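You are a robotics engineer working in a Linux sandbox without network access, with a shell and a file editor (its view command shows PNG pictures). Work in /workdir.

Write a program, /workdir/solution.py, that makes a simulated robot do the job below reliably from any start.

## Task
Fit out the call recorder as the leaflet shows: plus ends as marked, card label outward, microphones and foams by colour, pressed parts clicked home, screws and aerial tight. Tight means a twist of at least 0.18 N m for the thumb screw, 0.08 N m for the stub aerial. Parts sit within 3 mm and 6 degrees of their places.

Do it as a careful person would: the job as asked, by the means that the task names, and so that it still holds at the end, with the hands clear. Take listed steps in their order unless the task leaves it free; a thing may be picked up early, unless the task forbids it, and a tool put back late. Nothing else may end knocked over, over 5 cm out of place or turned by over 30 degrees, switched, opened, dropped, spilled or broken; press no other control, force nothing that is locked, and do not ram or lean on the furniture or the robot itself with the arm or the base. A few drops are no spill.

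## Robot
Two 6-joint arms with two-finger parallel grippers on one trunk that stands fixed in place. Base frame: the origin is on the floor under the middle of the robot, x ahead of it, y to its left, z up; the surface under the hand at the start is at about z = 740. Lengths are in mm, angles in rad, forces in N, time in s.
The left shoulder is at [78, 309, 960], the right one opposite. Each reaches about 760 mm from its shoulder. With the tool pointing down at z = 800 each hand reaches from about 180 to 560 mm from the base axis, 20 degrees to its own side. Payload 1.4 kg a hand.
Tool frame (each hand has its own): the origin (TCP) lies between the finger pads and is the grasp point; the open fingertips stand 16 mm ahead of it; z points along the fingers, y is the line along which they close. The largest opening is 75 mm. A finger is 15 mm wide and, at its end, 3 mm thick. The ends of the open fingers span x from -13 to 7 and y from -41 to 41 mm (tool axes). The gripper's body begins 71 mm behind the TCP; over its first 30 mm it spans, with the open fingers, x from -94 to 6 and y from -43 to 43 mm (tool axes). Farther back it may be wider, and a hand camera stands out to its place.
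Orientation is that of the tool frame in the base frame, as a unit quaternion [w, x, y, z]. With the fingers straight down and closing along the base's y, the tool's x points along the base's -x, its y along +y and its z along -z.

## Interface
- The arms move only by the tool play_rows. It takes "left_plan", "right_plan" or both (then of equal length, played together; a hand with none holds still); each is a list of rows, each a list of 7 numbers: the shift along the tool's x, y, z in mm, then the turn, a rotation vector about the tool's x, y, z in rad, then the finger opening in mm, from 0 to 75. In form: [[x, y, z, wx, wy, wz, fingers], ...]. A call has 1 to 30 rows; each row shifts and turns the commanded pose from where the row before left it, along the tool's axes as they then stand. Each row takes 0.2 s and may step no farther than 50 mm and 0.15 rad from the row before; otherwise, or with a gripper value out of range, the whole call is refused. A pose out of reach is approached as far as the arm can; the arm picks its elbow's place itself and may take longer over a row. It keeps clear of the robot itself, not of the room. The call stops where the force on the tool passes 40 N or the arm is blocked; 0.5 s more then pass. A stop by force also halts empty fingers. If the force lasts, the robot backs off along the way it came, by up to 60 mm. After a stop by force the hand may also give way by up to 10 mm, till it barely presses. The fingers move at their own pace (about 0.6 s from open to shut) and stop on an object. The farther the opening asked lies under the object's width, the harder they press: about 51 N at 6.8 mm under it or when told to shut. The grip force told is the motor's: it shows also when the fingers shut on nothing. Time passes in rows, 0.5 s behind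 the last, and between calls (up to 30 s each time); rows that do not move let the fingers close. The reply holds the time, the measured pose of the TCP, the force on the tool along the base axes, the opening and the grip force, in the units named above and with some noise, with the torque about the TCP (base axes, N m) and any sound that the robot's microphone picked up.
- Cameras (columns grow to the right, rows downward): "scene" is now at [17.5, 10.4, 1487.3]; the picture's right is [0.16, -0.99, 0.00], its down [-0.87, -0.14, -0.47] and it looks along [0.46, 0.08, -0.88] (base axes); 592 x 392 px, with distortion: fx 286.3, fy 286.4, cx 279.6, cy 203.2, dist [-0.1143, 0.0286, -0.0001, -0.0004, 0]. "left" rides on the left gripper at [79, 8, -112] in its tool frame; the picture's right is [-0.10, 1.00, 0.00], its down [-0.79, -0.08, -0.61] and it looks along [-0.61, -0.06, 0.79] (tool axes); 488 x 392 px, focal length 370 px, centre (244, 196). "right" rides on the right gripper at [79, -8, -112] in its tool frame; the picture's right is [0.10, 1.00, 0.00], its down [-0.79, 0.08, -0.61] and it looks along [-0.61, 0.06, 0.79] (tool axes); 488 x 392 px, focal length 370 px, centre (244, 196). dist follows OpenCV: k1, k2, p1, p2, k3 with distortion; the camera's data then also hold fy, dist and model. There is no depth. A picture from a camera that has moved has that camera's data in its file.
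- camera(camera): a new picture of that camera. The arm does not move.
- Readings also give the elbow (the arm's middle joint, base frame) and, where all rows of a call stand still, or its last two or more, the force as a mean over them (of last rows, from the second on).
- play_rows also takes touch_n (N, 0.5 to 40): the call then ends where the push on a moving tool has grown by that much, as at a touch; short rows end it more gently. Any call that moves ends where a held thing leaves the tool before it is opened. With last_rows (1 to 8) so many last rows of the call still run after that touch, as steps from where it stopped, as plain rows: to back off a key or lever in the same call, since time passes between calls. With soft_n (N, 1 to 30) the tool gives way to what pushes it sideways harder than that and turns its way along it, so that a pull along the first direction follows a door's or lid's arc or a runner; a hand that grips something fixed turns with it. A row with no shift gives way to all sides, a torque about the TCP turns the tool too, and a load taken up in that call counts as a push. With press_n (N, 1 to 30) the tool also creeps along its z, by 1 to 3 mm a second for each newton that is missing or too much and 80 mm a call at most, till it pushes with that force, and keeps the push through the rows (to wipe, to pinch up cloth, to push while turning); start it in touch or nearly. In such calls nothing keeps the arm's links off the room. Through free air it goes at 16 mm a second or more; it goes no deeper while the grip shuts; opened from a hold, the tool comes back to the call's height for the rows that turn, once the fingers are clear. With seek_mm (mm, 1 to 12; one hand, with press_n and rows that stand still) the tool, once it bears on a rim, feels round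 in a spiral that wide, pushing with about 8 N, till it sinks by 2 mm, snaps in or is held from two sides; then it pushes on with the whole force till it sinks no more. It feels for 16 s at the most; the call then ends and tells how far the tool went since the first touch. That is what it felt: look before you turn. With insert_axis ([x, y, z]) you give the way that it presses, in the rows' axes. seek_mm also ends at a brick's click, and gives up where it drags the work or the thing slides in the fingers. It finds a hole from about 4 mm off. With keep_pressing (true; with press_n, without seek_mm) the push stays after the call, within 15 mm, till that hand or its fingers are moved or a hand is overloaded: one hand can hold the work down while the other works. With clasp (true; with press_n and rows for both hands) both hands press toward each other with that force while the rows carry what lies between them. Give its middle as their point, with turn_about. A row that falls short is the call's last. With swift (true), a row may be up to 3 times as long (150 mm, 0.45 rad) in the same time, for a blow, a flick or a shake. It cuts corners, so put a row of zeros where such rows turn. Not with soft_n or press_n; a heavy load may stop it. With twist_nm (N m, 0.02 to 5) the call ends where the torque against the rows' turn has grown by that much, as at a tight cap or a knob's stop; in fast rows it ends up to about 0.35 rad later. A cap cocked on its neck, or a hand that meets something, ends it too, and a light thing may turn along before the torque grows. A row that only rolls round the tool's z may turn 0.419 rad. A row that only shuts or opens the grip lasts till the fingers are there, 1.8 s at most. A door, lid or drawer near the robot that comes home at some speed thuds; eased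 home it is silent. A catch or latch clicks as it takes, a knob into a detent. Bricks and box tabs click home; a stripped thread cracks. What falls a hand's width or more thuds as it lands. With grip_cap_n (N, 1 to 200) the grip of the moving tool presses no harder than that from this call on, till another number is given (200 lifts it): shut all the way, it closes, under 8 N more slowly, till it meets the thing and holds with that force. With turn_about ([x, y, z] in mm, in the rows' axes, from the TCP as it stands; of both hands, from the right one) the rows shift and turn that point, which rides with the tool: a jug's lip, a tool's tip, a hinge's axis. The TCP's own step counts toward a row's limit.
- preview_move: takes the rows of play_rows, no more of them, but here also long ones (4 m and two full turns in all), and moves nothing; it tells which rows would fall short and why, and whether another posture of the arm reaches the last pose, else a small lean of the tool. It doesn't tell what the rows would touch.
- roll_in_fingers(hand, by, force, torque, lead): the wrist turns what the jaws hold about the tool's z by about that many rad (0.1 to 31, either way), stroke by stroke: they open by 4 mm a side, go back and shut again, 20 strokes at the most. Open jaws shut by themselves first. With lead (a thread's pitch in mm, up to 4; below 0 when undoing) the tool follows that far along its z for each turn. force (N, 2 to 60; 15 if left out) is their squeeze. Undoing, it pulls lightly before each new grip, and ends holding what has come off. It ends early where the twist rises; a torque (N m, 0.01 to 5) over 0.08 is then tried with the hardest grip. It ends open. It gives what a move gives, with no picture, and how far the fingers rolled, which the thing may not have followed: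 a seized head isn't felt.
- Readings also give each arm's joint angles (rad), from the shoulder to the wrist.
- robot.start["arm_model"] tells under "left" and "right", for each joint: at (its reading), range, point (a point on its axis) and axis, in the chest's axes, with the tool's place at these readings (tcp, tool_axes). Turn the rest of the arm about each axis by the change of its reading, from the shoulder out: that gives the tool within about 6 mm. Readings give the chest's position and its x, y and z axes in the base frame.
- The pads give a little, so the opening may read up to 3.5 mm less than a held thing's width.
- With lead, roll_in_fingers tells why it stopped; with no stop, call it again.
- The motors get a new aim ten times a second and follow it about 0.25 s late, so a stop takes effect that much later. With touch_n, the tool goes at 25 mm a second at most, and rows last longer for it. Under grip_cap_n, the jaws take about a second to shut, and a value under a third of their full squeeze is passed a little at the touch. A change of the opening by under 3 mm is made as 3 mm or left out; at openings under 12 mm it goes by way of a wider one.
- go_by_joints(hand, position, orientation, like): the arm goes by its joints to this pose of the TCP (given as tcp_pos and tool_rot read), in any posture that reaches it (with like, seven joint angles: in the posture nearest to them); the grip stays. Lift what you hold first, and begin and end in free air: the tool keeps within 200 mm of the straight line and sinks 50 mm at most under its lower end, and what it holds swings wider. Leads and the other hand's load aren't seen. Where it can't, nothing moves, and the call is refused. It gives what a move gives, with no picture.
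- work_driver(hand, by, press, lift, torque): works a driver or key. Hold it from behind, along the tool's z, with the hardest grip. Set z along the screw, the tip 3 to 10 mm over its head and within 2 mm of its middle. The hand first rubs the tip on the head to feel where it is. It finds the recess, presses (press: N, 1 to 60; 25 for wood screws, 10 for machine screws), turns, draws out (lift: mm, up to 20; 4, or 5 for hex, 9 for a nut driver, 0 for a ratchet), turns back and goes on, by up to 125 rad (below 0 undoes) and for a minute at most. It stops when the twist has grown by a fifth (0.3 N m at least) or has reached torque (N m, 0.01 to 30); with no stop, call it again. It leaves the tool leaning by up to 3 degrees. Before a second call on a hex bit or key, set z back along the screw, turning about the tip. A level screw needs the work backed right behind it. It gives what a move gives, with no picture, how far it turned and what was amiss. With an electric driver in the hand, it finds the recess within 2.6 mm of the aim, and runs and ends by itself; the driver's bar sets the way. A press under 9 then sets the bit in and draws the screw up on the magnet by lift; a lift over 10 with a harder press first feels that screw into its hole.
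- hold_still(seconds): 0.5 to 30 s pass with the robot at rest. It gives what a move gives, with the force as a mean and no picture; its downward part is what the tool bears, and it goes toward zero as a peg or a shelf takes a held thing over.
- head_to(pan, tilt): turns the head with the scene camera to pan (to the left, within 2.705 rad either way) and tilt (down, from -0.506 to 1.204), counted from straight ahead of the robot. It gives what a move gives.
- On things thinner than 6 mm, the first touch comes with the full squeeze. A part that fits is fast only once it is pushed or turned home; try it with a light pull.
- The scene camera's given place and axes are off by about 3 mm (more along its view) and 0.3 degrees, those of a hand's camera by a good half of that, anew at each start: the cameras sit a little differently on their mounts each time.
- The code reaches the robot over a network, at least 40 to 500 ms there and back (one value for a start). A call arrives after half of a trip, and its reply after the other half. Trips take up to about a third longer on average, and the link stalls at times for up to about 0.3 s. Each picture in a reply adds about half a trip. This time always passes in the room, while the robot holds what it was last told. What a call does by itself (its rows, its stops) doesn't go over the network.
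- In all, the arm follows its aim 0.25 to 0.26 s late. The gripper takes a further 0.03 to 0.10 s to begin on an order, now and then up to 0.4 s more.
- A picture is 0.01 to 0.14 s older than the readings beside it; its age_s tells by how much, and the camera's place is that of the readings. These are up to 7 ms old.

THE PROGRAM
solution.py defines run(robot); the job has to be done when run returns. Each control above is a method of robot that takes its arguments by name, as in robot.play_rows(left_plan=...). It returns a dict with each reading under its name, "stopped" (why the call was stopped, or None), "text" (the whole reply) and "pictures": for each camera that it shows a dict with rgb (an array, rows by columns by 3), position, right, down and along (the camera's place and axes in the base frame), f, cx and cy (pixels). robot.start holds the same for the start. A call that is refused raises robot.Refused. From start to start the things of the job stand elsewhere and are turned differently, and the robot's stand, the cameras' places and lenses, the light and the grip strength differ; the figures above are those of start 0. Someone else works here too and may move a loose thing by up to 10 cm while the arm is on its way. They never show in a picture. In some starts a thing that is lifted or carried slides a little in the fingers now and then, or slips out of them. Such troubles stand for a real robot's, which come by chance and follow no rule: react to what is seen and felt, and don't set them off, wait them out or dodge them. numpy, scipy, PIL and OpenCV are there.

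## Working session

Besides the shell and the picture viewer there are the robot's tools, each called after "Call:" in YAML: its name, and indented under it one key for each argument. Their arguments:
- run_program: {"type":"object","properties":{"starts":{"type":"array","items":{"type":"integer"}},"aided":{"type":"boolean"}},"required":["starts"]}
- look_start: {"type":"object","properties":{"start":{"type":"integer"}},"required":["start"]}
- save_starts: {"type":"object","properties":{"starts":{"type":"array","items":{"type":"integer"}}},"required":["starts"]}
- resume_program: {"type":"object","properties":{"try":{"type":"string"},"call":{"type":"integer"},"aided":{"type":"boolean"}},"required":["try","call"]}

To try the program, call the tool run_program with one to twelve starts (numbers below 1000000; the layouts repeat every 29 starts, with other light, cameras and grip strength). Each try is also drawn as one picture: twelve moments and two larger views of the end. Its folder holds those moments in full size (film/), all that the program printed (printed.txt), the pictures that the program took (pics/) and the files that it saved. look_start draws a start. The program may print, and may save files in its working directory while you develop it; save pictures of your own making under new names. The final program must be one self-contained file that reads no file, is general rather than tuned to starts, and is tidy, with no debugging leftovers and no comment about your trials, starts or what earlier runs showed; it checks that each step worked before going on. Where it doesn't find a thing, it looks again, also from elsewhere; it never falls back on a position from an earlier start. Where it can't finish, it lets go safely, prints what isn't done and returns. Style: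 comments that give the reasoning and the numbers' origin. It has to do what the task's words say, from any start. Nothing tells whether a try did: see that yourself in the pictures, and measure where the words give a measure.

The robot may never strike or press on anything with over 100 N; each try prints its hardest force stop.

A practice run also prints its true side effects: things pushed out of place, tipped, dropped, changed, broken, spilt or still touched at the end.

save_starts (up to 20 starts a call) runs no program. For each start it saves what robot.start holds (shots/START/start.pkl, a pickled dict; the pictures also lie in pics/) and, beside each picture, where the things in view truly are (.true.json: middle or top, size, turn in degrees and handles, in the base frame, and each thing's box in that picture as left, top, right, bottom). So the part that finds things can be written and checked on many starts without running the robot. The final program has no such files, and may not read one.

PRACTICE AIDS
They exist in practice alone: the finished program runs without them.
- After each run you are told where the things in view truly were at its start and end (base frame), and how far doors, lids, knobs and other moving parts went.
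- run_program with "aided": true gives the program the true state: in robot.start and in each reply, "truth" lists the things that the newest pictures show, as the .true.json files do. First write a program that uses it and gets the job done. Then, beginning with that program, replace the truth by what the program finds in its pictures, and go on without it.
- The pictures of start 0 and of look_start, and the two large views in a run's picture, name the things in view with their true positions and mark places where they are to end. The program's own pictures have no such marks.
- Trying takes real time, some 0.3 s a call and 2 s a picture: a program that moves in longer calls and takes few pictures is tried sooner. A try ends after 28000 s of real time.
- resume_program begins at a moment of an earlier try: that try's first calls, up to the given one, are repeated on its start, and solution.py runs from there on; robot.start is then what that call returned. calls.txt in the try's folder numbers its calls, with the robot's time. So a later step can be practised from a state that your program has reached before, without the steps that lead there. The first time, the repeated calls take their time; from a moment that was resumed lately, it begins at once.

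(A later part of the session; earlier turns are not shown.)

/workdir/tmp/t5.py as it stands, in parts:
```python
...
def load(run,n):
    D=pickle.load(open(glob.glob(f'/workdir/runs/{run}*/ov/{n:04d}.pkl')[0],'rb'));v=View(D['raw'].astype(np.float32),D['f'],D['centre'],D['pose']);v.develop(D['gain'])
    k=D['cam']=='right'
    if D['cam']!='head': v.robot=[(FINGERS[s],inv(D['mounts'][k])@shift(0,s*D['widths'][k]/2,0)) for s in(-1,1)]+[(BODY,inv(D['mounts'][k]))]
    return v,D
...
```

```bash
cd /workdir && cat dev/p5_world.py dev/p6_plan.py
```

```text
from p4_arm import *

# ------------------------------------------------------------------- world
HEAD_TILT = 1.03        # with it the head's camera sees the table from edge to edge
RESTING = np.array([1, 1, 0.02, 0.001, 0.001, 0.012])       # scatter of a thing on a level top, for each mm sideways


class World:
    """What the robot believes of the room, and how it looks at it."""

    def __init__(self, robot):
        self.robot, self.belief = robot, Belief()
        self.arms = [Arm(robot, self.belief, name) for name in ("left", "right")]
        self.head = Body(self.belief, "head")
        self.told_head = camera_pose(robot.start["pictures"]["scene"])
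        self.head.put(self.told_head, np.repeat([3.5, 0.005], 3))
        self.table = None       # its outline
        self.gains = {}
        self.things = []
        # They are looked for in this order: large and plain things first.
        self.case, self.lid = self.add("case", CASE), self.add("lid", LID)
        self.board, self.block = self.add("board", BOARD), self.add("block", BLOCK)
        self.leaflet = self.add("leaflet", LEAFLET)
        self.foams = {c: self.add(c + " foam", kind) for c, kind in FOAMS.items()}
        self.microphones = {c: self.add(c + " microphone", kind) for c, kind in MICROPHONES.items()}
        self.cells = [self.add(f"cell {k + 1}", CELL) for k in range(4)]
        self.aerial = self.add("aerial", AERIAL)
        self.screws = [self.add(f"screw {k + 1}", SCREW) for k in range(2)]
        self.card, self.drier = self.add("card", CARD), self.add("drier", DRIER)
        for arm in self.arms:
            picture = robot.start["pictures"][arm.name]
            arm.told_mount = inv(read_pose(robot.start, arm.name)) @ camera_pose(picture)
            self.measure_mount(arm, picture)

    def add(self, name, kind):
        self.things.append(Body(self.belief, name, kind))
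        return self.things[-1]

    def known(self, but=()):
        return [b for b in self.things if b.known and b not in but]

    def items(self, but=()):
        return [(b.kind.mesh, b.pose) for b in self.known(but)]

    def other(self, arm):
        return self.arms[arm is self.arms[0]]

    def ground(self, points, but=()):
        """The height of the top that lies under each point."""
        points = np.atleast_2d(points)
        z = np.full(len(points), TABLE)
        for b in self.known(but):
            for pose, half, _ in b.kind.solids if b.kind.big and b is not self.leaflet else ():
                if half[0] > 100 and half[1] > 15:
                    T = b.pose @ pose
                    over = (np.abs(apply(inv(T), points)[:, :2]) < half[:2]).all(1)
                    z[over] = np.maximum(z[over], T[2, 3] + half[2])
        return z

    # ---------------------------------------------------------- pictures
    def measure_mount(self, arm, picture):
        """Finds the camera's place on the hand from the fingers' outlines. It
        differs from the mean by about 1 mm, 2 mm along the view, and 2 mrad."""
        rgb = picture["rgb"].astype(np.float32)
        rgb *= PAINTS[MAT] / np.percentile(rgb.reshape(-1, 3), 70, axis=0).astype(np.float32)
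        view = View(rgb, picture["f"], (picture["cx"] - 0.5, picture["cy"] - 0.5), MOUNT[arm.name])
        items = [(FINGERS[s], shift(0, s * arm.width / 2, 0)) for s in (-1, 1)] + [(BODY, np.eye(4))]
        prior, x = np.diag(np.array([1, 1, 2.2, 0.0025, 0.0025, 0.0025]) ** -2.0), np.zeros(6)
        for reach, blur in ((12, 6), (8, 3), (6, 2), (4, 1.4), (3, 1), (3, 0.8)):
            view.pose, H, g = MOUNT[arm.name] @ nudge(x), prior.copy(), prior @ x
            for k in (0, 1):
                outline, local = Outline(view, items, k, most=300), inv(view.pose) @ items[k][1]
                outline.search(reach)
                now = outline.offsets(local)
                miss, weight = outline.match(now, blur)
                weight *= (np.linalg.norm(outline.step, axis=1) > 50) / (1 + blur ** 2)
                J = np.array([(outline.offsets(inv(nudge(d)) @ local) - now) / d.sum() for d in STEPS]).T
                H, g = H + J.T @ (J * weight[:, None]), g + J.T @ (weight * miss)
            x -= np.linalg.solve(H, g)
        arm.mount = MOUNT[arm.name] @ nudge(x)

    def look(self, carrier):
        """A new picture from an arm or the head, taken at rest."""
        name = "scene" if carrier is self.head else carrier.name
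        for _ in range(3):
            picture = self.robot.camera(camera=name)["pictures"][name]
            if carrier is self.head:
                break
            told = read_pose(carrier.reply, name) @ carrier.told_mount
            if norm(gap(told, camera_pose(picture))[:3]) < 0.6:
                break
            carrier.take(self.robot.hold_still(seconds=0.6))
        return self.view(carrier, picture)

    def view(self, carrier, picture):
        rgb, f = picture["rgb"].astype(np.float32), picture["f"]
        centre = np.array([picture["cx"], picture["cy"]]) - 0.5
        blind = np.zeros(rgb.shape[:2], np.uint8)
        if picture.get("dist") is not None:
            K = np.array([[f, 0, centre[0]], [0, picture["fy"], centre[1]], [0, 0, 1]])
            centre = centre + 30        # room for the corners, which the lens draws in
            maps = cv2.initUndistortRectifyMap(K, np.array(picture["dist"], float), None, np.array(
                [[f, 0, centre[0]], [0, f, centre[1]], [0, 0, 1]]), (rgb.shape[1] + 60, rgb.shape[0] + 60), cv2.CV_32FC1)
            rgb = np.maximum(cv2.remap(rgb, *maps, cv2.INTER_CUBIC, borderMode=cv2.BORDER_REPLICATE), 0)
            blind = cv2.remap(blind, *maps, cv2.INTER_NEAREST, borderValue=1)
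        if carrier is self.head:
            told = camera_pose(picture)
            self.head.local, self.told_head = self.head.local @ inv(self.told_head) @ told, told
        view = View(rgb, f, centre, None)
        view.carrier, view.blind = carrier, blind
        self.aim_view(view)
        for arm in self.arms:
            if arm is carrier:
                view.robot = [(FINGERS[s], inv(arm.mount) @ shift(0, s * arm.width / 2, 0)) for s in (-1, 1)]
                view.robot.append((BODY, inv(arm.mount)))
            else:
                balls = moved(inv(view.pose), arm.balls(arm.q, hand_balls(arm.width)))
                for ball in balls[balls[:, 2] > 40]:
                    u, v = np.clip(view.pixels(ball[:3]), -9999, 9999).astype(int)
                    cv2.circle(blind, (int(u), int(v)), int((1.25 * ball[3] + 8) * f / ball[2]) + 1, 1, -1)
        self.balance(view)
        return view

    def aim_view(self, view):
        view.pose = self.head.pose if view.carrier is self.head else view.carrier.pose @ view.carrier.mount

    def balance(self, view):
        """Scales the colours so that the bare table looks like MAT, and marks where the table is."""
        h, w = view.blind.shape
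        spots = view.at_height(np.stack(np.meshgrid(np.arange(w), np.arange(h)), -1), TABLE)[..., :2]
        if self.table is None:
            bare = (np.abs(spots - (500, 0)) < (230, 520)).all(-1)      # within the arms' reach there is table
        else:
            sides = np.roll(self.table, -1, 0) - self.table
            bare = view.table = np.all([np.cross(np.r_[s, 0], Z)[:2] @ (spots - p).transpose(0, 2, 1) < 0
                                        for p, s in zip(self.table, sides)], 0)
        bare = bare & (view.blind == 0) & (Drawing(view, self.items()).owner == -1)
        if bare.sum() > 8000 or view.carrier not in self.gains:
            values = view.raw[bare if bare.sum() > 500 else view.blind == 0]
            level = values.sum(1)
            low, high = np.percentile(level, (40, 85))          # shadows and strays are left out
            self.gains[view.carrier] = PAINTS[MAT] / np.median(values[(level >= low) & (level <= high)], 0)
        view.develop(self.gains[view.carrier])
        if self.table is None:
            like = (misfit(cv2.blur(view.rgb, (3, 3)), MAT) < 0.8) & (view.blind == 0)
            like &= (np.abs(spots - (550, 0)) < (420, 720)).all(-1)
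            like = cv2.morphologyEx(like.astype(np.uint8), cv2.MORPH_OPEN, np.ones((7, 7), np.uint8))
            _, labels, stats, _ = cv2.connectedComponentsWithStats(like)
            corners = cv2.boxPoints(cv2.minAreaRect(spots[labels == 1 + stats[1:, 4].argmax()].astype(np.float32)))
            self.table = cv2.convexHull(corners)[:, 0].astype(float)
            self.balance(view)

    # ----------------------------------------------------------- measuring
    def doubt(self, view, body):
        """How the filter's errors move a body against a camera, and the covariance
        of that motion with what one look may be off by: some tenths of a pixel
        in an outline mislead most along the line of sight."""
        centre = body.centre
        A = body.motion(centre) - view.carrier.motion(centre)
        ray = centre - view.pose[:3, 3]
        pixel_size = norm(ray) / view.f
        noise = np.diag(np.repeat([0.3 * pixel_size, (0.35 if body.kind.big else 0.7) * pixel_size / body.kind.size], 3) ** 2)
        noise[:3, :3] += np.outer(ray, ray) * ((0.6 if body.kind.big else 0.7) * pixel_size / body.kind.size) ** 2
        return A, A @ self.belief.cov @ A.T + noise

    def sight(self, view, body, moved_by=0.0, enough=0.4):
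        """Measures a body in a view; it may have slid by `moved_by` mm. Returns
        the share of its outline that was found, or 0 if that wasn't enough."""
        self.aim_view(view)
        items = [(body.kind.mesh, body.pose)] + self.items([body])
        kept, best = self.belief.cov, None
        for slid in (0.0, moved_by) if moved_by else (0.0,):
            self.belief.cov = kept.copy()
            self.belief.loosen(body.slot, self.freedom(body) * slid)
            A, S = self.doubt(view, body)
            found = fit(view, items, body.centre, S)
            if found and found[1] >= enough:
                x, support, H = found
                strain = x @ np.linalg.solve(S, x)
                # The nearer explanation stands unless it is strained or fits clearly worse.
                score = support - 0.004 * strain - 0.06 * (slid > 0)
                if best is None or score > best[0]:
                    best = score, support, self.belief.cov, (A, S, x, np.linalg.inv(np.linalg.inv(S) + H))
                if support > 0.72 and strain < 15:
                    break
        self.belief.cov = kept if best is None else best[2]
        if best is not None:
            self.belief.update(*best[3])
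            self.aim_view(view)
        return 0.0 if best is None else best[1]

    def freedom(self, body, held=False):
        """How a body may shift and turn, in its parent's axes, for each mm that it slides."""
        if held or isinstance(body.parent, Arm):
            return np.array([1, 0.05, 1, 0.003, 0.04, 0.01])        # flat pads hold it in their plane
        if body is self.leaflet:
            return np.array([2, 2, 0.5, 0.001, 0.004, 0.01])        # its stand isn't known exactly
        if body.kind.big:
            return RESTING * (1, 1, 1, 0.1, 0.1, 0.6)
        return np.array([1, 1, 0.15, 0.01, 0.01, 0.035])

    # ----------------------------------------------------------- searching
    def candidates(self, clues, body, near=None, reach=np.inf):
        """The likeliest ways for a body to rest in a view: [(score, mean, pose), ...]."""
        view, kind = clues.view, body.kind
        maps = clues.maps(kind)
        radius = kind.size * view.f / max(view.pose[2, 3] - TABLE, 60) * 0.85
        heat = cv2.GaussianBlur(np.maximum(maps[0].max(0), 0), (0, 0), 0.3 * radius)
        v, u = np.nonzero((heat >= cv2.dilate(heat, np.ones((5, 5), np.uint8))) & (heat > 0.04))
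        seeds = np.c_[u, v][np.argsort(-heat[v, u])]
        if near is not None:
            seeds = seeds[np.linalg.norm(view.at_height(seeds, near[2]) - near, axis=1) < reach + kind.size]
        seeds = seeds[:5 if kind.big else 16]
        spread = square(9) * 0.65 * radius
        uv, seed = (seeds[:, None] + spread).reshape(-1, 2), np.repeat(np.arange(len(seeds)), len(spread))
        levels = [TABLE] if kind.big else np.unique(np.r_[TABLE, self.ground(view.at_height(uv, TABLE + 25), [body]).round(1)])
        found = {}
        for r, (tilt, height) in enumerate(kind.rests if len(uv) else ()):
            centres = np.vstack([view.at_height(uv, z + height) for z in levels])
            z = centres[:, 2] - height
            fits = kind.big | (np.abs(self.ground(centres, [body]) - z) < 0.2)
            if height < kind.length / 2 - 1 and not tilt:
                fits &= z > TABLE + 25          # sunk into a hole, which only the block and the case have
            centres, owner = centres[fits], np.tile(seed, len(levels))[fits]
            if body is self.leaflet:
                yaws = [0.0]                    # it faces the robot
            else:
                yaws = np.arange(0, 2 * np.pi / max(kind.turns, 1), np.pi / 8) if tilt or kind.turns else [0.0]
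            for yaw in yaws if len(centres) else ():
                total = clues.weigh(kind, maps, turn(yaw * Z) @ turn(tilt * Y), centres, 2)[0]
                for s in np.unique(owner):
                    k = np.where(owner == s, total, -np.inf).argmax()
                    key = (s, r, len(yaws) > 1 and int(yaw / np.pi * 2 + 0.01))
                    if key not in found or total[k] > found[key][0]:
                        found[key] = total[k], centres[k], yaw, tilt
        out = []
        for _, centre, yaw, tilt in sorted(found.values(), key=lambda f: -f[0])[:8]:
            for step in (1, 0.6, 0.35, 0.2, 0.1):
                centres = centre + np.c_[square(5) * kind.size * 0.2 * step, np.zeros(25)]
                tries = [(clues.weigh(kind, maps, turn(a * Z) @ turn(tilt * Y), centres), a)
                         for a in (yaw + step * np.array([0, -0.25, 0.25]) if tilt or kind.turns else [yaw])]
                (total, mean, _), yaw = max(tries, key=lambda t: t[0][0].max())
                centre = centres[total.argmax()]
            # Where it is a close call, a thing that can stand is taken to stand.
            out.append((total.max() * (1 if tilt else 1.1), mean[total.argmax()], shift(centre) @ turn(yaw * Z) @ turn(tilt * Y) @ shift(-kind.middle)))
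        return sorted(out, key=lambda c: -c[0])

    def search(self, view, bodies, near=None, reach=np.inf):
        """Looks for bodies anywhere in a view, or within `reach` of a point. Parts resemble
        each other, so whichever explains most takes its place first. Returns those found."""
        self.aim_view(view)
        was = {b: b.known for b in bodies}
        for b in bodies:
            b.known = False
        clues, found = Clues(view, self.items(), 1 if view.carrier is self.head else 4), []
        queue = [[np.inf, None, b] for b in bodies]
        while queue:
            # Large things come first and in their order, as the others lie on and behind them.
            entry = queue[0] if queue[0][2].kind.big else max(queue, key=lambda e: e[0])
            _, pose, body = entry
            if pose is None:
                score, mean, pose = (self.candidates(clues, body, near, reach) or [(0, 0, None)])[0]
                for e in queue:
                    if e[2].kind is body.kind:
                        e[:2] = score, pose
                if mean < (0.5 if body.kind.big else 0.12):
                    queue = [e for e in queue if e[2].kind is not body.kind]
                continue
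            queue = [[score, None, b] for score, _, b in queue if b is not body]
            self.anchor(view, body, pose)
            if body.kind.big:
                self.sight(view, body, enough=0.25)
            clues.explain(self.items(), view.window(body.kind.mesh, body.pose, 6))
            found.append(body)
        for b in bodies:
            b.known = b in found or (was[b] and near is not None)
        return found

    def anchor(self, view, body, pose):
        """Puts a body where a view shows it; sideways it shares that camera's errors."""
        body.put(pose, np.zeros(6))
        A = view.carrier.motion(body.centre) * np.array([1, 1, 0, 0, 0, 1])[:, None]
        cov = self.belief.cov
        cov[body.slot] = A @ cov
        cov[:, body.slot] = cov @ A.T
        self.belief.loosen(body.slot, self.freedom(body) * (2 + 0.005 * norm(body.centre - view.pose[:3, 3])))
from p5_world import *

# ---------------------------------------------------------------- planning
# The trunk's platform and the head's mast, as the head's camera shows them.
TRUNK = [slab((-200, 170), (-420, 420), (0, 895)), drum(70, (895, 1500))]
HOVER = 45.0        # a hand comes and goes straight down and up over this height


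class Grip:
    """The tool's pose on a thing, the thing's width there, and what speaks against it."""

    def __init__(self, pose, width, cost=0.0, fits=True):
        self.pose, self.width, self.cost = pose, width, cost
        self.fits = fits        # whether the thing can be fitted in this grip, or only moved


def grips(point, width, slants, depths=(7,), cost=0.0, across=(0,), fits=True):
    """Grips that close along y (turned by `across` about z) on a point, which then lies
    `depth` ahead of the TCP. The tool comes down -z, slanted about the closing line."""
    return [Grip(shift(point) @ turn(a * Z) @ turn(-np.radians(s) * Y) @ DOWN @ shift(1, 0, -d), width,
                 cost + 0.06 * (d - depths[0]), fits) for a in across for s in slants for d in depths]


def both(*degrees):
    return sorted({s * d for d in degrees for s in (-1, 1)})


STEEP, ANY = both(0, 15, 30, 40), both(0, 15, 30, 45, 55, 65, 75, 90, 110, 130)
FLIPS = (0, np.pi)
GRIPS = {
    CELL: grips((0, 0, 24), 25.4, both(90, 75, 105, 60, 120, 50, 130), (9, 12))
    + grips((0, 0, 38), 25.4, both(0, 25, 40), fits=False) + grips((0, 0, 10), 25.4, both(180, 155, 140), fits=False)
    + [Grip(shift(0, 0, 24) @ turn(s * HALF * X) @ DOWN @ shift(1, 0, -9), 49, 1.0, False) for s in (-1, 1)],
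    CARD: grips((0, 0, 25), 2, STEEP, (10,), across=FLIPS),
    DRIER: grips((0, 0, 22), 18.7, STEEP, (9,)) + grips((0, 0, 18), 18.7, both(45, 50), (11,))
    + grips((0, 0, 15), 18.7, both(65, 90, 115, 135), (11,), fits=False),
    SCREW: grips((0, 0, 39), 25.5, ANY, (8, 12)),
    AERIAL: grips((0, 0, 12), 20.8, ANY, (9, 12)),
    LID: grips((0, 0, 32), 9.7, STEEP, (10,), across=FLIPS) + grips((0, 0, 32), 68.8, STEEP, (10,), 1.0, (HALF, -HALF)),
    CASE: [g for x in (-35, 35) for g in grips((x, 58.5, 28), 45, STEEP, (8,), across=FLIPS)]
    + [g for x in (-60, -20, 20, 60) for g in grips((x, -79.6, 20), 2.8, STEEP, (8,), 1.5, FLIPS)]
    + [g for x in (-113.6, 113.6) for y in (-55, 12) for g in grips((x, y, 20), 2.8, STEEP, (8,), 2.0, (HALF, -HALF))]}
for colour in SOCKETS:
    GRIPS[MICROPHONES[colour]] = grips((0, 0, 22), 20.2, ANY, (9, 12)) + grips((0, 0, 48), 15.6, ANY, (9, 12), 0.3)
    GRIPS[FOAMS[colour]] = grips((0, 0, 22), 31.8, ANY, (6,))


class Stance:
    """One way for an arm to be at a thing in a grip."""

    def __init__(self, arm, grip, tool, swivel, cost):
        self.arm, self.grip, self.tool, self.swivel, self.cost = arm, grip, tool, swivel, cost
        self.opening = 75
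        # It comes and goes upward, as far as the fingers' plane allows.
        self.up = unit(Z - tool[:3, 1] * tool[2, 1])

    def raised(self, height):
        return shift(self.up * height) @ self.tool


def level(pose):
    """A round thing's pose, spun so that its y axis is level."""
    return pose if abs(pose[2, 2]) > 0.95 else frame(Z, pose[:3, 2], pose[:3, 3])


class Planner:
    """Chooses grips and ways that the arms can manage without touching anything."""

    def __init__(self, world):
        self.world = world

    def obstacles(self, but=(), arm=None):
        """All that stands still; with `arm`, the other arm too."""
        solids = [(b.pose @ pose, half, is_round) for b in self.world.known(but) if not isinstance(b.parent, Arm)
                  for pose, half, is_round in b.kind.solids]
        other = arm and self.world.other(arm)
        return Obstacles(solids + TRUNK, other and other.balls(other.q, self.riders(other)))

    def riders(self, arm):
        """The balls of a hand and of what it holds."""
        return np.vstack([hand_balls(max(arm.width, arm.grip))]
                         + [moved(b.local, b.kind.balls) for b in self.world.things if b.parent is arm])

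    def stances(self, arm, body, pose, grip, obstacles, placing=False, swivels=(0,)):
        """The ways to hold a body at `pose` in this grip, best first. A lying
        thing swivels into line as the fingers close on it."""
        kind, out = body.kind, []
        count = kind.turns or 24
        pose = pose if kind.turns else level(pose)
        own = Obstacles([(pose @ p, half, is_round) for p, half, is_round in kind.solids])
        pivot = apply(pose @ grip.pose, (-1, 0, 9))
        for swivel in swivels:
            there = about(pivot, np.r_[0, 0, 0, 0, 0, swivel]) @ pose
            if swivel and obstacles.clearance(moved(there, kind.balls) + (0, 0, 6, 0), table=False) < 0.5:
                continue
            for k in range(count):
                tool = there @ turn(2 * np.pi * k / count * Z) @ grip.pose
                if tool[2, 2] > -0.4 or abs(tool[2, 1]) > 0.55:
                    continue
                stance = Stance(arm, grip, tool, swivel, grip.cost + 3 * abs(swivel) + 3 * abs(tool[2, 1]))
                low, high = arm.solve(tool), arm.solve(stance.raised(HOVER))
                if low is None or high is None or own.clearance(moved(tool, PALM), table=False) < 4:
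                    continue
                costs = []
                for spare in (7,) if placing else (16 + 30 * abs(swivel), 7 + 30 * abs(swivel)):
                    opening = min(grip.width + spare, 75)
                    room = self.room(arm, stance, low, opening, obstacles)
                    if room > 1.0:
                        costs.append((4 / room + 8 / (opening - grip.width), opening))
                if costs:
                    cost, stance.opening = min(costs)
                    stance.cost += cost + 0.12 / min(slack(low), slack(high), 0.5) + (2.5 if placing else 1) * (1 + tool[2, 2])
                    out.append(stance)
        return sorted(out, key=lambda s: s.cost)

    def room(self, arm, stance, q, opening, obstacles):
        """The least gap round a hand on its way to a stance, 8 mm at most. The
        body and the links, whose shapes are rougher, need 4 mm more."""
        hand = hand_balls(opening)
        hand[-len(PALM):, 3] += 4
        room = min(obstacles.clearance(moved(stance.tool, hand), far=8), 8)
        if room > 1:
            balls = [moved(stance.raised(h), hand) for h in (8, 20, HOVER)] + [arm.balls(q, hand[:0])]
            room = min(room, obstacles.clearance(np.vstack(balls), far=8))
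        return room

    def takes(self, body, pose=None, arms=None):
        """For each arm and grip, the best stance to take a body from where it lies."""
        pose = body.pose if pose is None else pose
        obstacles, best = self.obstacles([body]), {}
        lying = not body.kind.turns and abs(pose[2, 2]) < 0.5
        for swivels in ((0,), (-0.25, 0.25), (-0.5, 0.5))[:3 if lying else 1]:
            for arm in arms or self.world.arms:
                for grip in GRIPS[body.kind]:
                    if (arm, grip) not in best:
                        for stance in self.stances(arm, body, pose, grip, obstacles, swivels=swivels)[:1]:
                            best[arm, grip] = stance
        return best

    def route(self, arm, goal, start=None, but=(), room=12.0):
        """Joint angles from `start` to `goal` through free air; None if there is no way."""
        start = arm.q if start is None else start
        obstacles, hand = self.obstacles(but, arm), self.riders(arm)

        def gap_at(q):
            return obstacles.clearance(arm.balls(q, hand), far=room + 1)

        def lifted(q, height, draw):
            T = arm.frames(q)[-1]
            inward = unit((arm.foot[:3, 3] - T[:3, 3]) * (1, 1, 0))
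            up = arm.solve(shift(Z * height + inward * draw) @ T, 0.03) if height else q
            return np.clip(q - (0, height / 450, 0, 0, 0, 0), LOW + 0.05, HIGH - 0.05) if up is None else up

        # Near its ends the way may be as tight as the ends are.
        ends = [(q, min(gap_at(q) - 1.5, room)) for q in (start, goal)]
        for a, b, draw in ((0, 0, 0), (50, 0, 0), (0, 50, 0), (50, 50, 0), (110, 110, 0), (110, 110, 70), (190, 190, 70)):
            corners = [start, lifted(start, a, draw), lifted(goal, b, draw), goal]
            path = []
            for p, q in zip(corners, corners[1:]):
                n = int(np.ceil(np.abs((q - p) * (1.3, 1.3, 1.3, 1, 1, 0.5)).max() / 0.05))
                path += [p + (q - p) * (k + 1) / n for k in range(n)]
            if all(gap_at(q) >= min(least + 60 * norm(q - end) for end, least in ends + [(q, room)]) for q in path):
                return path[::-2][::-1] or [goal]
        return None
```

```bash
cd /workdir && cat dev/p7_hands.py dev/hx.py dev/ov.py dev/tw.py solution.py
```

```text
from p6_plan import *

# ---------------------------------------------------------------- handling


class Trouble(Exception):
    """A step did not come off; the robot looks again and tries anew."""


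def log(*a):  # DEV
    pass  # DEV


class Hands:
    """Looking for things, taking them and putting them down."""

    def __init__(self, robot):
        self.robot = robot
        self.world = World(robot)
        self.planner = Planner(self.world)
        for arm in self.world.arms:
            arm.resync()

    # ------------------------------------------------------------ moving
    def parking(self, arm):
        """Out to the side, where the head's camera sees past the arm."""
        return angles(inv(arm.stand) @ shift(130, 560 * arm.side, 1010) @ turn(1.3 * arm.side * Z) @ DOWN)

    def park(self, arm):
        if np.abs(arm.q - self.parking(arm))[:3].max() > 0.1:
            self.travel(arm, self.parking(arm), rest=0)

    def travel(self, arm, goal, rest=2, but=()):
        if goal is None:
            raise Trouble("out of reach")
        path = self.planner.route(arm, goal, but=but)
        if path is None:
            raise Trouble("no free way")
        if not arm.follow(path, rest):
            raise Trouble(f"stopped on the way: {arm.reply['stopped']}")
        if rest > 1 and np.abs(arm.q - goal).max() > 0.04:
            log("astray", arm.q - goal)
            arm.resync()
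            arm.follow([goal], rest)

    def glide(self, arm, T, step=10.0, rest=2):
        path = arm.line(T, step)
        if path is None:
            raise Trouble("out of reach")
        if not arm.follow(path, rest):
            raise Trouble(f"stopped: {arm.reply['stopped']}")

    def activate(self, arm):
        """One arm works at a time."""
        self.park(self.world.other(arm))

    # ----------------------------------------------------------- looking
    def survey(self):
        world = self.world
        for arm in world.arms:
            self.park(arm)
        self.robot.head_to(pan=0.0, tilt=HEAD_TILT)
        view = world.look(world.head)
        world.search(view, [b for b in world.things if b is not world.card])
        # The card is too small for this camera, but its holder is at one end of the board.
        clues = Clues(view, world.items(), 1)
        maps = clues.maps(CARD)
        ends = [world.board.pose @ turn(a * Z) for a in FLIPS]
        scores = [clues.weigh(CARD, maps, T, apply(T, (-78, -35, 24.6)) + np.c_[square(5) * 3, np.zeros(25)])[0].max() for T in ends]
        log("card", scores)
        world.board.local = ends[int(np.argmax(scores))]
        world.card.put(world.board.pose @ shift(-78, -35, 8.6), np.r_[1, 1, 0.5, 0.02, 0.02, 0.02], world.board)

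    def look(self, arm, *bodies, slid=4.0):
        """Takes a picture, and measures the large things and `bodies` in it. Returns their supports."""
        world = self.world
        view = world.look(arm)
        large = [b for b in world.known([world.leaflet]) if b.kind.big and b not in bodies]
        for b in sorted(large, key=lambda b: b.kind.turns):
            world.sight(view, b, enough=0.5)
        found = [world.sight(view, b, slid) for b in bodies]
        self.view = view
        log("look", arm.name, [(b.name, round(f, 2)) for b, f in zip(bodies, found)], view)
        return found

    # ------------------------------------------------------------ taking
    def follow_up(self, body, stance, pose, **options):
        """The stance like this one, now that the pose is known better."""
        obstacles = self.planner.obstacles([body])
        swivels = (0, -0.25, 0.25, -0.5, 0.5) if stance.swivel else (0,)
        stances = self.planner.stances(stance.arm, body, pose, stance.grip, obstacles, swivels=swivels, **options)
        if not stances:
            raise Trouble("no room for the hand")
        return min(stances, key=lambda s: s.cost + 2 * norm(gap(s.tool, stance.tool)[3:]))

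    def take(self, body, stance, squeeze=200):
        arm, world = stance.arm, self.world
        self.activate(arm)
        arm.grip = 75
        self.travel(arm, arm.solve(stance.raised(HOVER)))
        if not self.look(arm, body)[0]:
            raise Trouble(f"the {body.name} is not where it was")
        stance = self.follow_up(body, stance, body.pose)
        arm.grip = stance.opening
        self.travel(arm, arm.solve(stance.raised(HOVER)), rest=1)
        self.glide(arm, stance.raised(22))
        self.look(arm, body)
        stance = self.follow_up(body, stance, body.pose)
        tip = np.array([0, 0, 12.0])

        def error(height):
            return np.r_[(apply(stance.raised(height), tip) - apply(arm.pose, tip))[:2], 0]
        self.glide(arm, stance.raised(12), 5)
        arm.trim(tip, lambda: error(12), (1.2, 1), 3)
        self.glide(arm, stance.tool, 4)
        log("at grip", gap(stance.tool, arm.pose))
        arm.trim(tip, lambda: error(0), (1.2, 1), 2)
        high = (arm.pose - stance.tool)[2, 3]
        if high > 1.5:
            arm.dip(tip, high)
        log("at grip", gap(stance.tool, arm.pose))
        arm.set_grip(0, grip_cap_n=squeeze)
        log("shut", arm.width, arm.reply[arm.name + "_grip_force"])
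        if not stance.grip.width - 5 < arm.width < stance.grip.width + 3:
            raise Trouble(f"the fingers shut to {arm.width:.1f} mm on the {body.name}")
        self.hold(arm, body, stance)
        return stance

    def hold(self, arm, body, stance):
        """The pads have turned and centred the body between them."""
        if body.kind.big:
            local = inv(arm.pose) @ body.pose
        else:
            point = apply(stance.grip.pose, (-1, 0, 9))
            due = inv(stance.grip.pose)
            local = inv(arm.pose) @ body.pose
            axis = due[:3, 2] if abs(due[1, 2]) > 0.9 else local[:3, 2] * (1, 0, 1)
            pivot = np.array([0, 0, point[2]])
            local = frame(due[:3, 0], axis, apply(local, pivot) * (1, 0, 1)) @ shift(-pivot)
        body.put(arm.pose @ local, self.world.freedom(body, True) * (1.5, 5, 1, 3, 1.5, 1.5), arm)

    def release(self, arm, body, opening, parent=None):
        pose = body.pose
        arm.load = 0.0
        arm.set_grip(opening)
        body.put(pose, np.zeros(6), parent)
        self.world.belief.loosen(body.slot, self.world.freedom(body) * 2)
"""dev harness: logging, overlays, recording"""
import pickle,sys,os,time,traceback
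import p7_hands
from p7_hands import *
from tw import draw,truth_of,NAMES
np.set_printoptions(precision=2,suppress=True,linewidth=200)
class Rec:
    def __init__(s,robot): s.r=robot;s.start=robot.start;s.Refused=robot.Refused;s.n=0;s.t=robot.start.get('t',0);s.truth=robot.start.get('truth');s.calls=[];s.pic=None
    def __getattr__(s,name):
        def f(**k):
            out=getattr(s.r,name)(**k);s.n+=1;s.t=out.get('t',s.t)
            if out.get('truth'): s.truth=out['truth']
            if name=='camera': s.pic=out['pictures'][k['camera']]
            txt=out.get('text','')
            for line in txt.split('\n'):
                if any(w in line.lower() for w in('sound','heard','click','thud','stopped','crack')) and 'stopped: None' not in line: log('   >>',line[:300])
            return out
        return f
G={}
def log(*a):
    R=G['R'];a=list(a)
    for k,x in enumerate(a):
        if isinstance(x,View):
            os.makedirs('ov',exist_ok=True);name=f'ov/{R.n:04d}.jpg';a[k]=name
            cv2.imwrite(name,draw(G['w'],x,2)[:,:,::-1],[cv2.IMWRITE_JPEG_QUALITY,85])
            w=G['w'];pickle.dump(dict(raw=x.raw.astype(np.uint8),gain=w.gains[x.carrier],f=x.f,centre=x.centre,pose=x.pose,cam=x.carrier.name,widths=[m.width for m in w.arms],mounts=[m.mount for m in w.arms],things={b.name:b.pose for b in w.known()},truth=R.truth),open(name[:-3]+'pkl','wb'))
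    print(f'[{R.n} {R.t:.0f}]',*a,flush=True)
def attach(robot,cls):
    R=G['R']=Rec(robot)
    for m in list(sys.modules.values()):
        if getattr(m,'__name__','').startswith('p') and getattr(m,'__file__','') and '/workdir/dev' in m.__file__ and hasattr(m,'log'): m.log=log
    h=cls(R);G['w']=h.world;return h
def errs(w,bodies=None):
    T=G['R'].truth or []
    return ' '.join(f"{b.name}:{(b.centre-t['centre']).round(1)}" for b in bodies or w.known() for t in [truth_of(b,T)] if t)
"""usage: ov.py run n1,n2,.. [cols] [scale] [crop x0,y0,x1,y1 in 2x px]"""
import sys,cv2,glob
from sheet import sheet
run=glob.glob('/workdir/runs/'+sys.argv[1]+'*')[0];ims=[]
for n in sys.argv[2].split(','):
    im=cv2.imread(f'{run}/ov/{int(n):04d}.jpg')[:,:,::-1].copy()
    if len(sys.argv)>5: a,b,c,d=map(int,sys.argv[5].split(','));im=im[b:d,a:c].copy()
    cv2.putText(im,n,(4,22),0,.8,(255,255,255),2);ims.append(im)
sheet(ims,'/workdir/tmp/a.png',int(sys.argv[3]) if len(sys.argv)>3 else 3,float(sys.argv[4]) if len(sys.argv)>4 else .6)
"""dev: offline tests of the world on saved pictures"""
import pickle,sys,time,glob
from p5_world import *
from sheet import sheet
np.set_printoptions(precision=2,suppress=True,linewidth=170)
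NAMES={'case':'recorder case','lid':'recorder lid','block':'drilled block','board':'cell board','cell':'recorder cell','screw':'thumb screw','aerial':'stub aerial','card':'memory card','drier':'drier canister','red foam':'red foam windshield','yellow foam':'yellow foam windshield','red microphone':'red microphone','yellow microphone':'yellow microphone'}
def truth_of(b,truth):
    n=NAMES.get(b.name) or NAMES.get(b.name.split()[0])
    c=[t for t in truth if t['name']==n]
    return min(c,key=lambda t:norm(b.centre-t['centre'])) if c else None
class Fake:
    def __init__(s,start): s.start=start
def setq(w,P):
    for a in w.arms: a.q=a.motors=P['q'][a.name].copy();a.width=P['width'][a.name]
def draw(w,view,sc=2,bodies=None,gamma=.8):
    im=cv2.resize((255*np.clip(view.rgb/230,0,1)**gamma).astype(np.uint8),None,fx=sc,fy=sc,interpolation=cv2.INTER_CUBIC)
    w.aim_view(view)
    for b in bodies or w.known():
        o=Outline(view,[(b.kind.mesh,b.pose)]+w.items([b]),0)
        if not o.count: continue
        o.search(3);ww=o.match(np.zeros(o.count),.8)[1]
        for uv,k in zip(o.uv,ww):
            u,v=np.rint((uv+.5)*sc-.5).astype(int); im[max(v,0):v+1+(sc>2),max(u,0):u+1+(sc>2)]=(0,255,255) if k>.5 else (255,0,255)
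    return im
import sys; sys.path.insert(0,'/workdir/dev')
from hx import *
def best_plan(h,body,goal,arms=None):
    p=h.planner;takes=p.takes(body,arms=arms);ob=p.obstacles([body]);out=[]
    for (arm,g),s in takes.items():
        if g.fits:
            t=p.stances(arm,body,goal,g,ob,placing=True)
            if t: out.append((s.cost+t[0].cost,s,t[0]))
    return min(out,key=lambda o:o[0]) if out else None
def insert(h,body,local,entry,force,put,within=(0.5,0.02),off=(0,0)):
    w,arm=h.world,put.arm;kind=body.kind
    def tool():
        goal=w.case.pose@local
        T=[goal@turn(Z*a)@inv(body.local) for a in (np.arange(0,6.283,.02) if not kind.turns else np.arange(kind.turns)*2*np.pi/kind.turns)]
        return min(T,key=lambda T:np.abs(T-put.tool)[:3,:3].sum())
    h.travel(arm,arm.solve(shift(0,0,entry+28)@tool()))
    h.look(arm,w.case,body,slid=2);log('in hand',gap(inv(put.grip.pose),body.local),errs(w,[w.case,body]))
    h.glide(arm,shift(0,0,entry+10)@tool());h.glide(arm,shift(0,0,entry+3)@tool(),3)
    h.look(arm,w.case,body,slid=1);log('in hand',gap(inv(put.grip.pose),body.local),errs(w,[w.case,body]))
    lead=kind.middle if kind is CELL else np.zeros(3)
    tip=apply(body.local,lead)
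    def where():
        return apply(inv(w.case.pose),apply(body.pose,lead))-apply(local,lead)
    def error():
        goal=apply(w.case.pose@local,lead)+(*off,0);now=apply(body.pose,lead);way=arm.arc(tip)[0]
        e=goal-now-way*max(now[2]-goal[2]-entry+1,0)
        ax=2 if kind is CELL else 0
        yaw=0 if not kind.turns and kind is not CELL else np.cross(body.pose[:3,ax],(w.case.pose@local)[:3,ax])[2]
        if kind is LID and body.pose[:3,0]@w.case.pose[:3,0]<0: yaw=-yaw
        log('  err',e[:2],round(yaw,3),'h',round(now[2]-goal[2],1));return np.r_[e[:2],yaw]
    arm.trim(tip,error,within)
    arm.dip(tip,where()[2]-entry+2.5);log('dipped',where(),arm.reply[arm.name+'_force'])
    T=tool();h.glide(arm,T,3);log('glided',where(),arm.reply[arm.name+'_force'])
    q=arm.solve(T)
    for f in force:
        arm.bear(tip,q,[f-2,f,f,f]);log('bear',f,where(),arm.reply[arm.name+'_force'],arm.reply['stopped'])
    arm.bear(tip,arm.q,[force[-1]*.6,force[-1]*.3,0,0]);log('eased',where())
    h.look(arm,w.case,body,slid=2);log('seen',where(),errs(w,[w.case,body]))
    h.release(arm,body,put.grip.width+7,w.case)
    h.glide(arm,shift(0,0,35)@arm.pose);arm.set_grip(60)
    h.look(arm,w.case,body,slid=2);log('after',where(),errs(w,[w.case,body]))
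def run(robot):
    h=attach(robot,Hands);w=h.world
    h.survey();log('survey',errs(w))
    jobs=[(c,shift(*xy,21)@turn(HALF*Y)@shift(0,0,-24.05),15,(3,6,10,15,20,26)) for c,xy in zip(sorted(w.cells,key=lambda c:c.centre[0]),CRADLES[:2])]
    jobs+=[(w.card,shift(*SLOT,7),13,(3,6,10,15,20,26)),(w.drier,shift(*RING,7),8.5,(3,6,10,15))]
    for b,local,entry,force in jobs:
        try:
            pl=best_plan(h,b,w.case.pose@local);log('=====',b.name,pl and (pl[0],pl[1].arm.name,pl[1].tool[:3,2],pl[2].tool[:3,2]))
            if not pl: continue
            s=h.take(b,pl[1]);h.glide(s.arm,s.raised(HOVER))
            insert(h,b,local,entry,force,pl[2])
        except Trouble as e:
            log('TROUBLE',e)
            for a in w.arms:
                if b.parent is a: h.release(a,b,75)
                a.set_grip(75)
                if a.pose[2,3]<900: a.follow([a.q-(0,.2,0,0,0,0)])
```

View /workdir/start0/pics/000_scene.png

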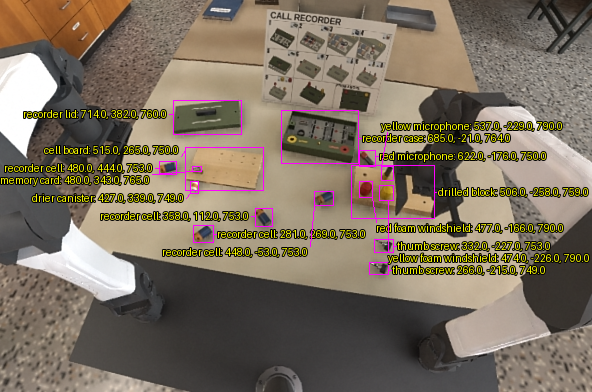

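```bash
cd /workdir && ls runs runs/012_start36 runs/012_start36/ov | head -120; cat runs/012_start36/printed.txt | cut -c1-200 | head -120; df -h /workdir | tail -1
```

```text
runs:
002_start1
004_start4
005_start4
006_start4
007_start15
007_start23
008_start16
009_start29
009_start32
009_start34
009_start36
009_start38
009_start41
009_start43
009_start46
009_start49
009_start52
009_start54
009_start56
010_start32
011_start34
011_start41
012_start36
012_start46

runs/012_start36:
calls.txt
film
film.png
ov
pics
printed.txt
solution.py

runs/012_start36/ov:
0010.jpg
0010.pkl
0013.jpg
0013.pkl
0020.jpg
0020.pkl
0023.jpg
0023.pkl
0038.jpg
0038.pkl
0042.jpg
0042.pkl
0050.jpg
0050.pkl
0058.jpg
0058.pkl
0067.jpg
0067.pkl
0070.jpg
0070.pkl
0082.jpg
0082.pkl
0086.jpg
0086.pkl
0088.jpg
0088.pkl
0091.jpg
0091.pkl
0098.jpg
0098.pkl
0101.jpg
0101.pkl
0111.jpg
0111.pkl
0115.jpg
0115.pkl
[6 12] card [np.float64(-1271.6653695052926), np.float64(-461.29344046875116)]
[6 12] survey case:[-4.2  2.1 -0. ] lid:[-7.9 -0.2  0.4] red foam:[-4.6  2.9 -1.5] yellow foam:[-4.4  3.2 -1.5] red microphone:[-3.1  2.8  0. ] yellow microphone:[-4.4  4.1  0. ] cell 1:[-4.1  2.2  0.
[6 12] ===== cell 2 None
[6 12] ===== cell 1 (np.float64(3.5440491563210763), 'left', array([-0.,  0., -1.]), array([-0., -0., -1.]))
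[10 22] look left [('cell 1', 0.55)] ov/0010.jpg
[13 26] look left [('cell 1', 0.56)] ov/0013.jpg
[15 30] at grip [ 1.8  -0.76  1.24  0.    0.01 -0.  ]
[16 32] at grip [ 0.93 -0.62  1.45  0.    0.   -0.  ]
[17 33] shut 25.1 58.6
[20 40] look left [('case', 0.62), ('cell 1', 0.53)] ov/0020.jpg
[20 40] in hand [-1.4   0.09  1.18  0.01 -0.02 -0.  ] case:[-5.8  2.7  0. ] cell 1:[-6.1  3.1  0.7]
[23 44] look left [('case', 0.59), ('cell 1', 0.4)] ov/0023.jpg
[23 44] in hand [-1.63 -0.05  1.03  0.   -0.02 -0.  ] case:[-6.   2.5  0.1] cell 1:[-5.8  3.   1.3]
[23 44]   err [ 0.79 -2.02] -0.002 h 16.2
[24 46]   err [ 0.27 -1.48] -0.004 h 16.1
[25 47]   err [-0.89  0.51] -0.004 h 15.9
[26 48]   err [ 0.5  -0.28] -0.004 h 16.2
[27 49]   err [-0.14  0.51] -0.004 h 16.0
[28 50]   err [-0.08 -0.29] -0.005 h 16.1
[29 52] dipped [-1.4   2.01 11.8 ] [-0.2, 0.3, 0.5]
[30 54] glided [-0.78  0.67  9.48] [-0.4, 1.3, 5.9]
[31 56] bear 3 [-0.7   0.58  9.11] [-0.5, 0.5, 8.4] None
[32 57] bear 6 [-0.79  0.74  3.56] [0.5, 0.9, 8.6] None
[33 59]    >> heard: snap
[33 59] bear 10 [-0.87  0.86  1.29] [-0.8, 0.3, 13.9] None
[34 60] bear 15 [-0.96  0.97  0.6 ] [0.9, -0.7, 19.4] None
[35 62] bear 20 [-1.26  1.32 -0.43] [-0.2, -0.7, 22.8] None
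[36 64] bear 26 [-2.85  3.13 -3.13] [0.6, -1.1, 28.1] None
[37 65] eased [-1.24  0.4   2.02]
[38 65] look left [('case', 0.59), ('cell 1', 0.44)] ov/0038.jpg
[38 65] seen [-1.2  -0.04  1.86] case:[-5.8  2.6  0.1] cell 1:[-6.   2.6  0.9]
[42 70] look left [('case', 0.61), ('cell 1', 0.56)] ov/0042.jpg
[42 70] after [-1.08 -0.45  1.89] case:[-6.2  2.7  0.1] cell 1:[-6.2  2.3  1. ]
[42 70] ===== card (np.float64(4.037398127981728), 'left', array([ 0.,  0., -1.]), array([-0., -0., -1.]))
[50 85] look left [('card', 0.52)] ov/0050.jpg
[58 94] look left [('card', 0.54)] ov/0058.jpg
[62 100] at grip [ 0.29  0.05 -0.84 -0.   -0.   -0.  ]
[62 100] at grip [ 0.29  0.05 -0.84 -0.   -0.   -0.  ]
[63 102] shut 1.1 58.9
[67 112] look left [('case', 0.71), ('card', 0.63)] ov/0067.jpg
[67 112] in hand [-0.01 -0.16 -0.6  -0.    0.    0.  ] case:[-2.7  4.   0. ] card:[-1.3  4.9 -2.4]
[70 116] look left [('case', 0.69), ('card', 0.47)] ov/0070.jpg
[70 116] in hand [-1.7   0.26 -1.67  0.01  0.01  0.01] case:[-2.7  4.   0.1] card:[-2.8  4.7 -3. ]
[70 116]   err [ 1.46 -0.92] -0.011 h 17.0
[71 118]   err [ 1.55 -0.98] -0.011 h 17.0
[72 119]   err [ 0.08 -0.11] -0.011 h 17.0
[73 120] dipped [-2.26  1.85  6.64] [-3.9, 2.2, 0.9]
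[74 122] glided [-1.07  0.27  7.9 ] [3.3, -1.9, 2.8]
[75 124] bear 3 [-1.43  0.57  6.28] [3.4, -1.5, 10.5] None
[76 126] bear 6 [-1.6   0.81  5.15] [3.0, -2.0, 12.9] None
[77 127] bear 10 [-1.63  0.97  4.32] [2.2, -0.4, 14.9] None
[78 129] bear 15 [-2.07  1.33  3.01] [-1.5, 2.1, 18.3] None
[79 130] bear 20 [-3.34  2.34  0.94] [2.6, -1.2, 24.9] None
[80 132] bear 26 [-3.53  2.5  -0.23] [1.5, -2.4, 29.3] None
[81 134] eased [-2.43  0.88  6.95]
[82 134] look left [('case', 0.69), ('card', 0.0)] ov/0082.jpg
[82 134] seen [-1.97  0.66  6.88] case:[-2.7  4.1  0.1] card:[-2.2  4.5 -3.1]
[86 139] look left [('case', 0.67), ('card', 0.47)] ov/0086.jpg
[86 139] after [-1.66 -1.69  6.9 ] case:[-2.6  4.   0.1] card:[-6.5  2.4  5.9]
[86 139] ===== drier (np.float64(4.155703547844126), 'left', array([ 0.5 ,  0.  , -0.87]), array([ 0.46, -0.19, -0.87]))
[88 142] look left [('drier', 0.42)] ov/0088.jpg
[91 146] look left [('drier', 0.0)] ov/0091.jpg
[93 150] at grip [-1.45  0.06 -2.21 -0.    0.   -0.  ]
[94 152] at grip [ 3.04  0.87 -0.46 -0.01  0.01 -0.  ]
[95 153] shut 17.8 59.0
[98 159] look left [('case', 0.43), ('drier', 0.58)] ov/0098.jpg
[98 159] in hand [ 4.3  -0.04  2.63 -0.   -0.06  0.  ] case:[-3.1  4.   0.1] drier:[-2.2  4.4  0.7]
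[101 163] look left [('case', 0.47), ('drier', 0.66)] ov/0101.jpg
[101 163] in hand [ 3.64 -0.04  2.9  -0.   -0.05  0.  ] case:[-3.1  4.   0.1] drier:[-3.   4.6  1.3]
[101 163]   err [ 3.92 -2.04] 0 h 11.6
[102 165]   err [ 2.12 -0.88] 0 h 12.5
[103 166]   err [ 0.02 -0.01] 0 h 13.1
[104 168] dipped [-0.05  0.05  5.63] [0.9, 0.5, 0.9]
[105 170] glided [-0.06 -0.12  1.4 ] [-0.1, 0.5, 5.2]
[106 171] bear 3 [-0.68  0.36  1.  ] [0.5, 0.4, 6.5] None
[107 173] bear 6 [-0.72  0.4   0.19] [-1.5, -0.2, 10.6] None
[108 174] bear 10 [-1.52  0.83 -0.75] [-0.9, -1.0, 11.2] None
[109 176] bear 15 [-2.69  1.62 -1.92] [-2.6, 0.2, 25.9] None
[110 178] eased [ 0.23 -0.46  2.11]
[111 178] look left [('case', 0.48), ('drier', 0.66)] ov/0111.jpg
[111 178] seen [ 0.1  -0.51  1.81] case:[-3.1  4.   0.1] drier:[-2.6  5.   0.6]
[115 183] look left [('case', 0.5), ('drier', 0.49)] ov/0115.jpg
[115 183] after [-2.63  1.79  1.73] case:[-3.4  4.   0.1] drier:[-5.   6.   2.5]
/dev/vda        252G  2.3G   79G   3% /
```

```bash
cd /workdir && ls shots/0 shots/0/pics && python - <<'E'
import json
d=json.load(open('shots/0/pics/000_scene.true.json'))
print(json.dumps(d)[:2500])
E
cat dev/sheet.py tmp/t4.py tmp/t1.py
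```

```text
shots/0:
pics
start.pkl

shots/0/pics:
000_left.json
000_left.png
000_left.true.json
000_right.json
000_right.png
000_right.true.json
000_scene.json
000_scene.png
000_scene.true.json
{"time_s": 0.0, "things": [{"name": "recorder case", "centre": [685.0, -21.0, 764.0], "size": [230.0, 162.0, 49.0], "yaw": 86.0, "tilt": 0, "foot_top_z": [740.0, 789.0], "box": [281, 110, 358, 163]}, {"name": "drier canister", "centre": [427.0, 339.0, 749.0], "size": [19.0, 19.0, 30.0], "yaw": 90.0, "tilt": 90, "foot_top_z": [737.0, 762.0], "box": [190, 181, 198, 193]}, {"name": "recorder lid", "centre": [714.0, 382.0, 760.0], "size": [230.0, 120.0, 41.0], "yaw": -74.0, "tilt": 0, "foot_top_z": [740.0, 781.0], "box": [173, 100, 241, 134]}, {"name": "recorder cell", "centre": [358.0, 112.0, 753.0], "size": [48.0, 26.0, 26.0], "yaw": 44.0, "tilt": 0, "foot_top_z": [740.0, 766.0], "box": [255, 208, 272, 226]}, {"name": "recorder cell", "centre": [480.0, 444.0, 753.0], "size": [48.0, 26.0, 26.0], "yaw": 117.0, "tilt": 0, "foot_top_z": [740.0, 766.0], "box": [159, 161, 176, 174]}, {"name": "recorder cell", "centre": [281.0, 269.0, 753.0], "size": [48.0, 26.0, 26.0], "yaw": 139.0, "tilt": 0, "foot_top_z": [740.0, 766.0], "box": [193, 225, 213, 242]}, {"name": "recorder cell", "centre": [448.0, -53.0, 753.0], "size": [48.0, 26.0, 26.0], "yaw": 129.0, "tilt": 0, "foot_top_z": [740.0, 766.0], "box": [314, 191, 333, 205]}, {"name": "memory card", "centre": [480.0, 343.0, 765.0], "size": [24.0, 2.0, 32.0], "yaw": -90.0, "tilt": 0, "foot_top_z": [749.0, 781.0], "box": [192, 166, 201, 171]}, {"name": "thumb screw", "centre": [332.0, -227.0, 753.0], "size": [25.0, 25.0, 46.0], "yaw": 68.0, "tilt": 90, "foot_top_z": [740.0, 765.0], "box": [374, 239, 393, 252]}, {"name": "thumb screw", "centre":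 [266.0, -215.0, 749.0], "size": [25.0, 25.0, 46.0], "yaw": 66.0, "tilt": 72, "foot_top_z": [730.0, 768.0], "box": [369, 262, 388, 274]}, {"name": "red microphone", "centre": [622.0, -176.0, 750.0], "size": [21.0, 21.0, 65.0], "yaw": 161.0, "tilt": 94, "foot_top_z": [736.0, 765.0], "box": [359, 150, 375, 166]}, {"name": "yellow microphone", "centre": [537.0, -229.0, 790.0], "size": [21.0, 21.0, 65.0], "yaw": -93.0, "tilt": 0, "foot_top_z": [758.0, 823.0], "box": [381, 166, 393, 180]}, {"name": "red foam windshield", "centre": [477.0, -166.0, 790.0], "size": [32.0, 32.0, 40.0], "yaw": -93.0, "tilt": 0, "foot_top_z": [770.0, 810.0], "box": [359, 181, 372, 197]}, {"name": "yellow foam windshield", "centre": [474.0, -226.0, 790.0], "size": [32.0, 32.0, 40.0], "yaw": -93.0, "tilt": 0, "foot_top_z": [770.0, 810.0], "box": [379, 185, 393, 200]}, {"name": "drilled block", "centre": [506.0,
import sys,pickle,cv2,numpy as np
def sheet(ims,out,cols=3,sc=1):
    ims=[cv2.resize(i,None,fx=sc,fy=sc,interpolation=cv2.INTER_CUBIC) if sc!=1 else i for i in ims]
    H=max(i.shape[0] for i in ims);W=max(i.shape[1] for i in ims)
    rows=(len(ims)+cols-1)//cols; S=np.zeros((rows*H,cols*W,3),np.uint8)
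    for k,i in enumerate(ims): S[k//cols*H:k//cols*H+i.shape[0],k%cols*W:k%cols*W+i.shape[1]]=i
    cv2.imwrite(out,S[:,:,::-1])
if __name__=='__main__':
    S=pickle.load(open(sys.argv[1]+'/shots.pkl','rb')); idx=[int(x) for x in sys.argv[2].split(',')]
    sheet([S[i]['rgb'][::-1,::-1].copy() if S[i]['cam']!='scene' and len(sys.argv)>5 else S[i]['rgb'] for i in idx],'/workdir/tmp/a.png',int(sys.argv[3]),float(sys.argv[4]))
import sys; sys.path.insert(0,'/workdir/dev')
from tw import *
from p6_plan import *
TR=pickle.load(open('/workdir/tmp/truth9.pkl','rb'))
for s in list(map(int,sys.argv[1:])) or TR:
    w=World(Fake(pickle.load(open(f'/workdir/shots/{s%29}/start.pkl','rb'))));p=Planner(w);line=f'{s}';t=time.time()
    for b in w.things:
        if b.name in TR[s][1]: b.put(TR[s][1][b.name],np.zeros(6))
    for b in w.known():
        if b.kind in GRIPS:
            k=p.takes(b);line+=f' {b.name[:1]+b.name[-2:]}:{len(k)}/{min([x.cost for x in k.values()],default=0):.1f}' if k else f' [{b.name} NONE]'
    print(line,round(time.time()-t))
import sys; sys.path.insert(0,'/workdir/dev')
from tw import *
ims=[];TR=pickle.load(open('/workdir/tmp/truth9.pkl','rb'))
for s in list(map(int,sys.argv[1:])) or TR:
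    S=pickle.load(open(f'/workdir/runs/009_start{s}/shots.pkl','rb'))
    t=time.time();w=World(Fake(pickle.load(open(f'/workdir/shots/{s%29}/start.pkl','rb'))));P=S[0];setq(w,P)
    w.told_head=camera_pose(P);w.head.local=w.told_head.copy()
    v=w.view(w.head,P);line=f'{s}'
    w.search(v,[b for b in w.things if b is not w.card])
    for b in w.things:
        if b is w.card: continue
        if not b.known: line+=f' | {b.name} NONE';continue
        if b is w.leaflet: continue
        T=min([w.head.pose@inv(TR[s][2])@T for n,T in TR[s][1].items() if n.rstrip('1234')==b.name.rstrip('1234')],key=lambda T:norm(apply(T,b.kind.middle)-b.centre))
        e=norm(apply(T,b.kind.middle)-b.centre);ang=np.degrees(np.arccos(min(1,T[:3,2]@b.pose[:3,2]))) if not b.kind.turns else np.degrees(abs(wrap(b.kind.turns*(yaw_of(T)-yaw_of(b.pose)))))
        line+='' if e<9 and ang<25 else f' | {b.name} e{e:.0f} a{ang:.0f}'
    print(line,round(time.time()-t,1));im=draw(w,v,1);ims.append(im[40:330,80:560])
sheet(ims,'/workdir/tmp/a.png',4)
```

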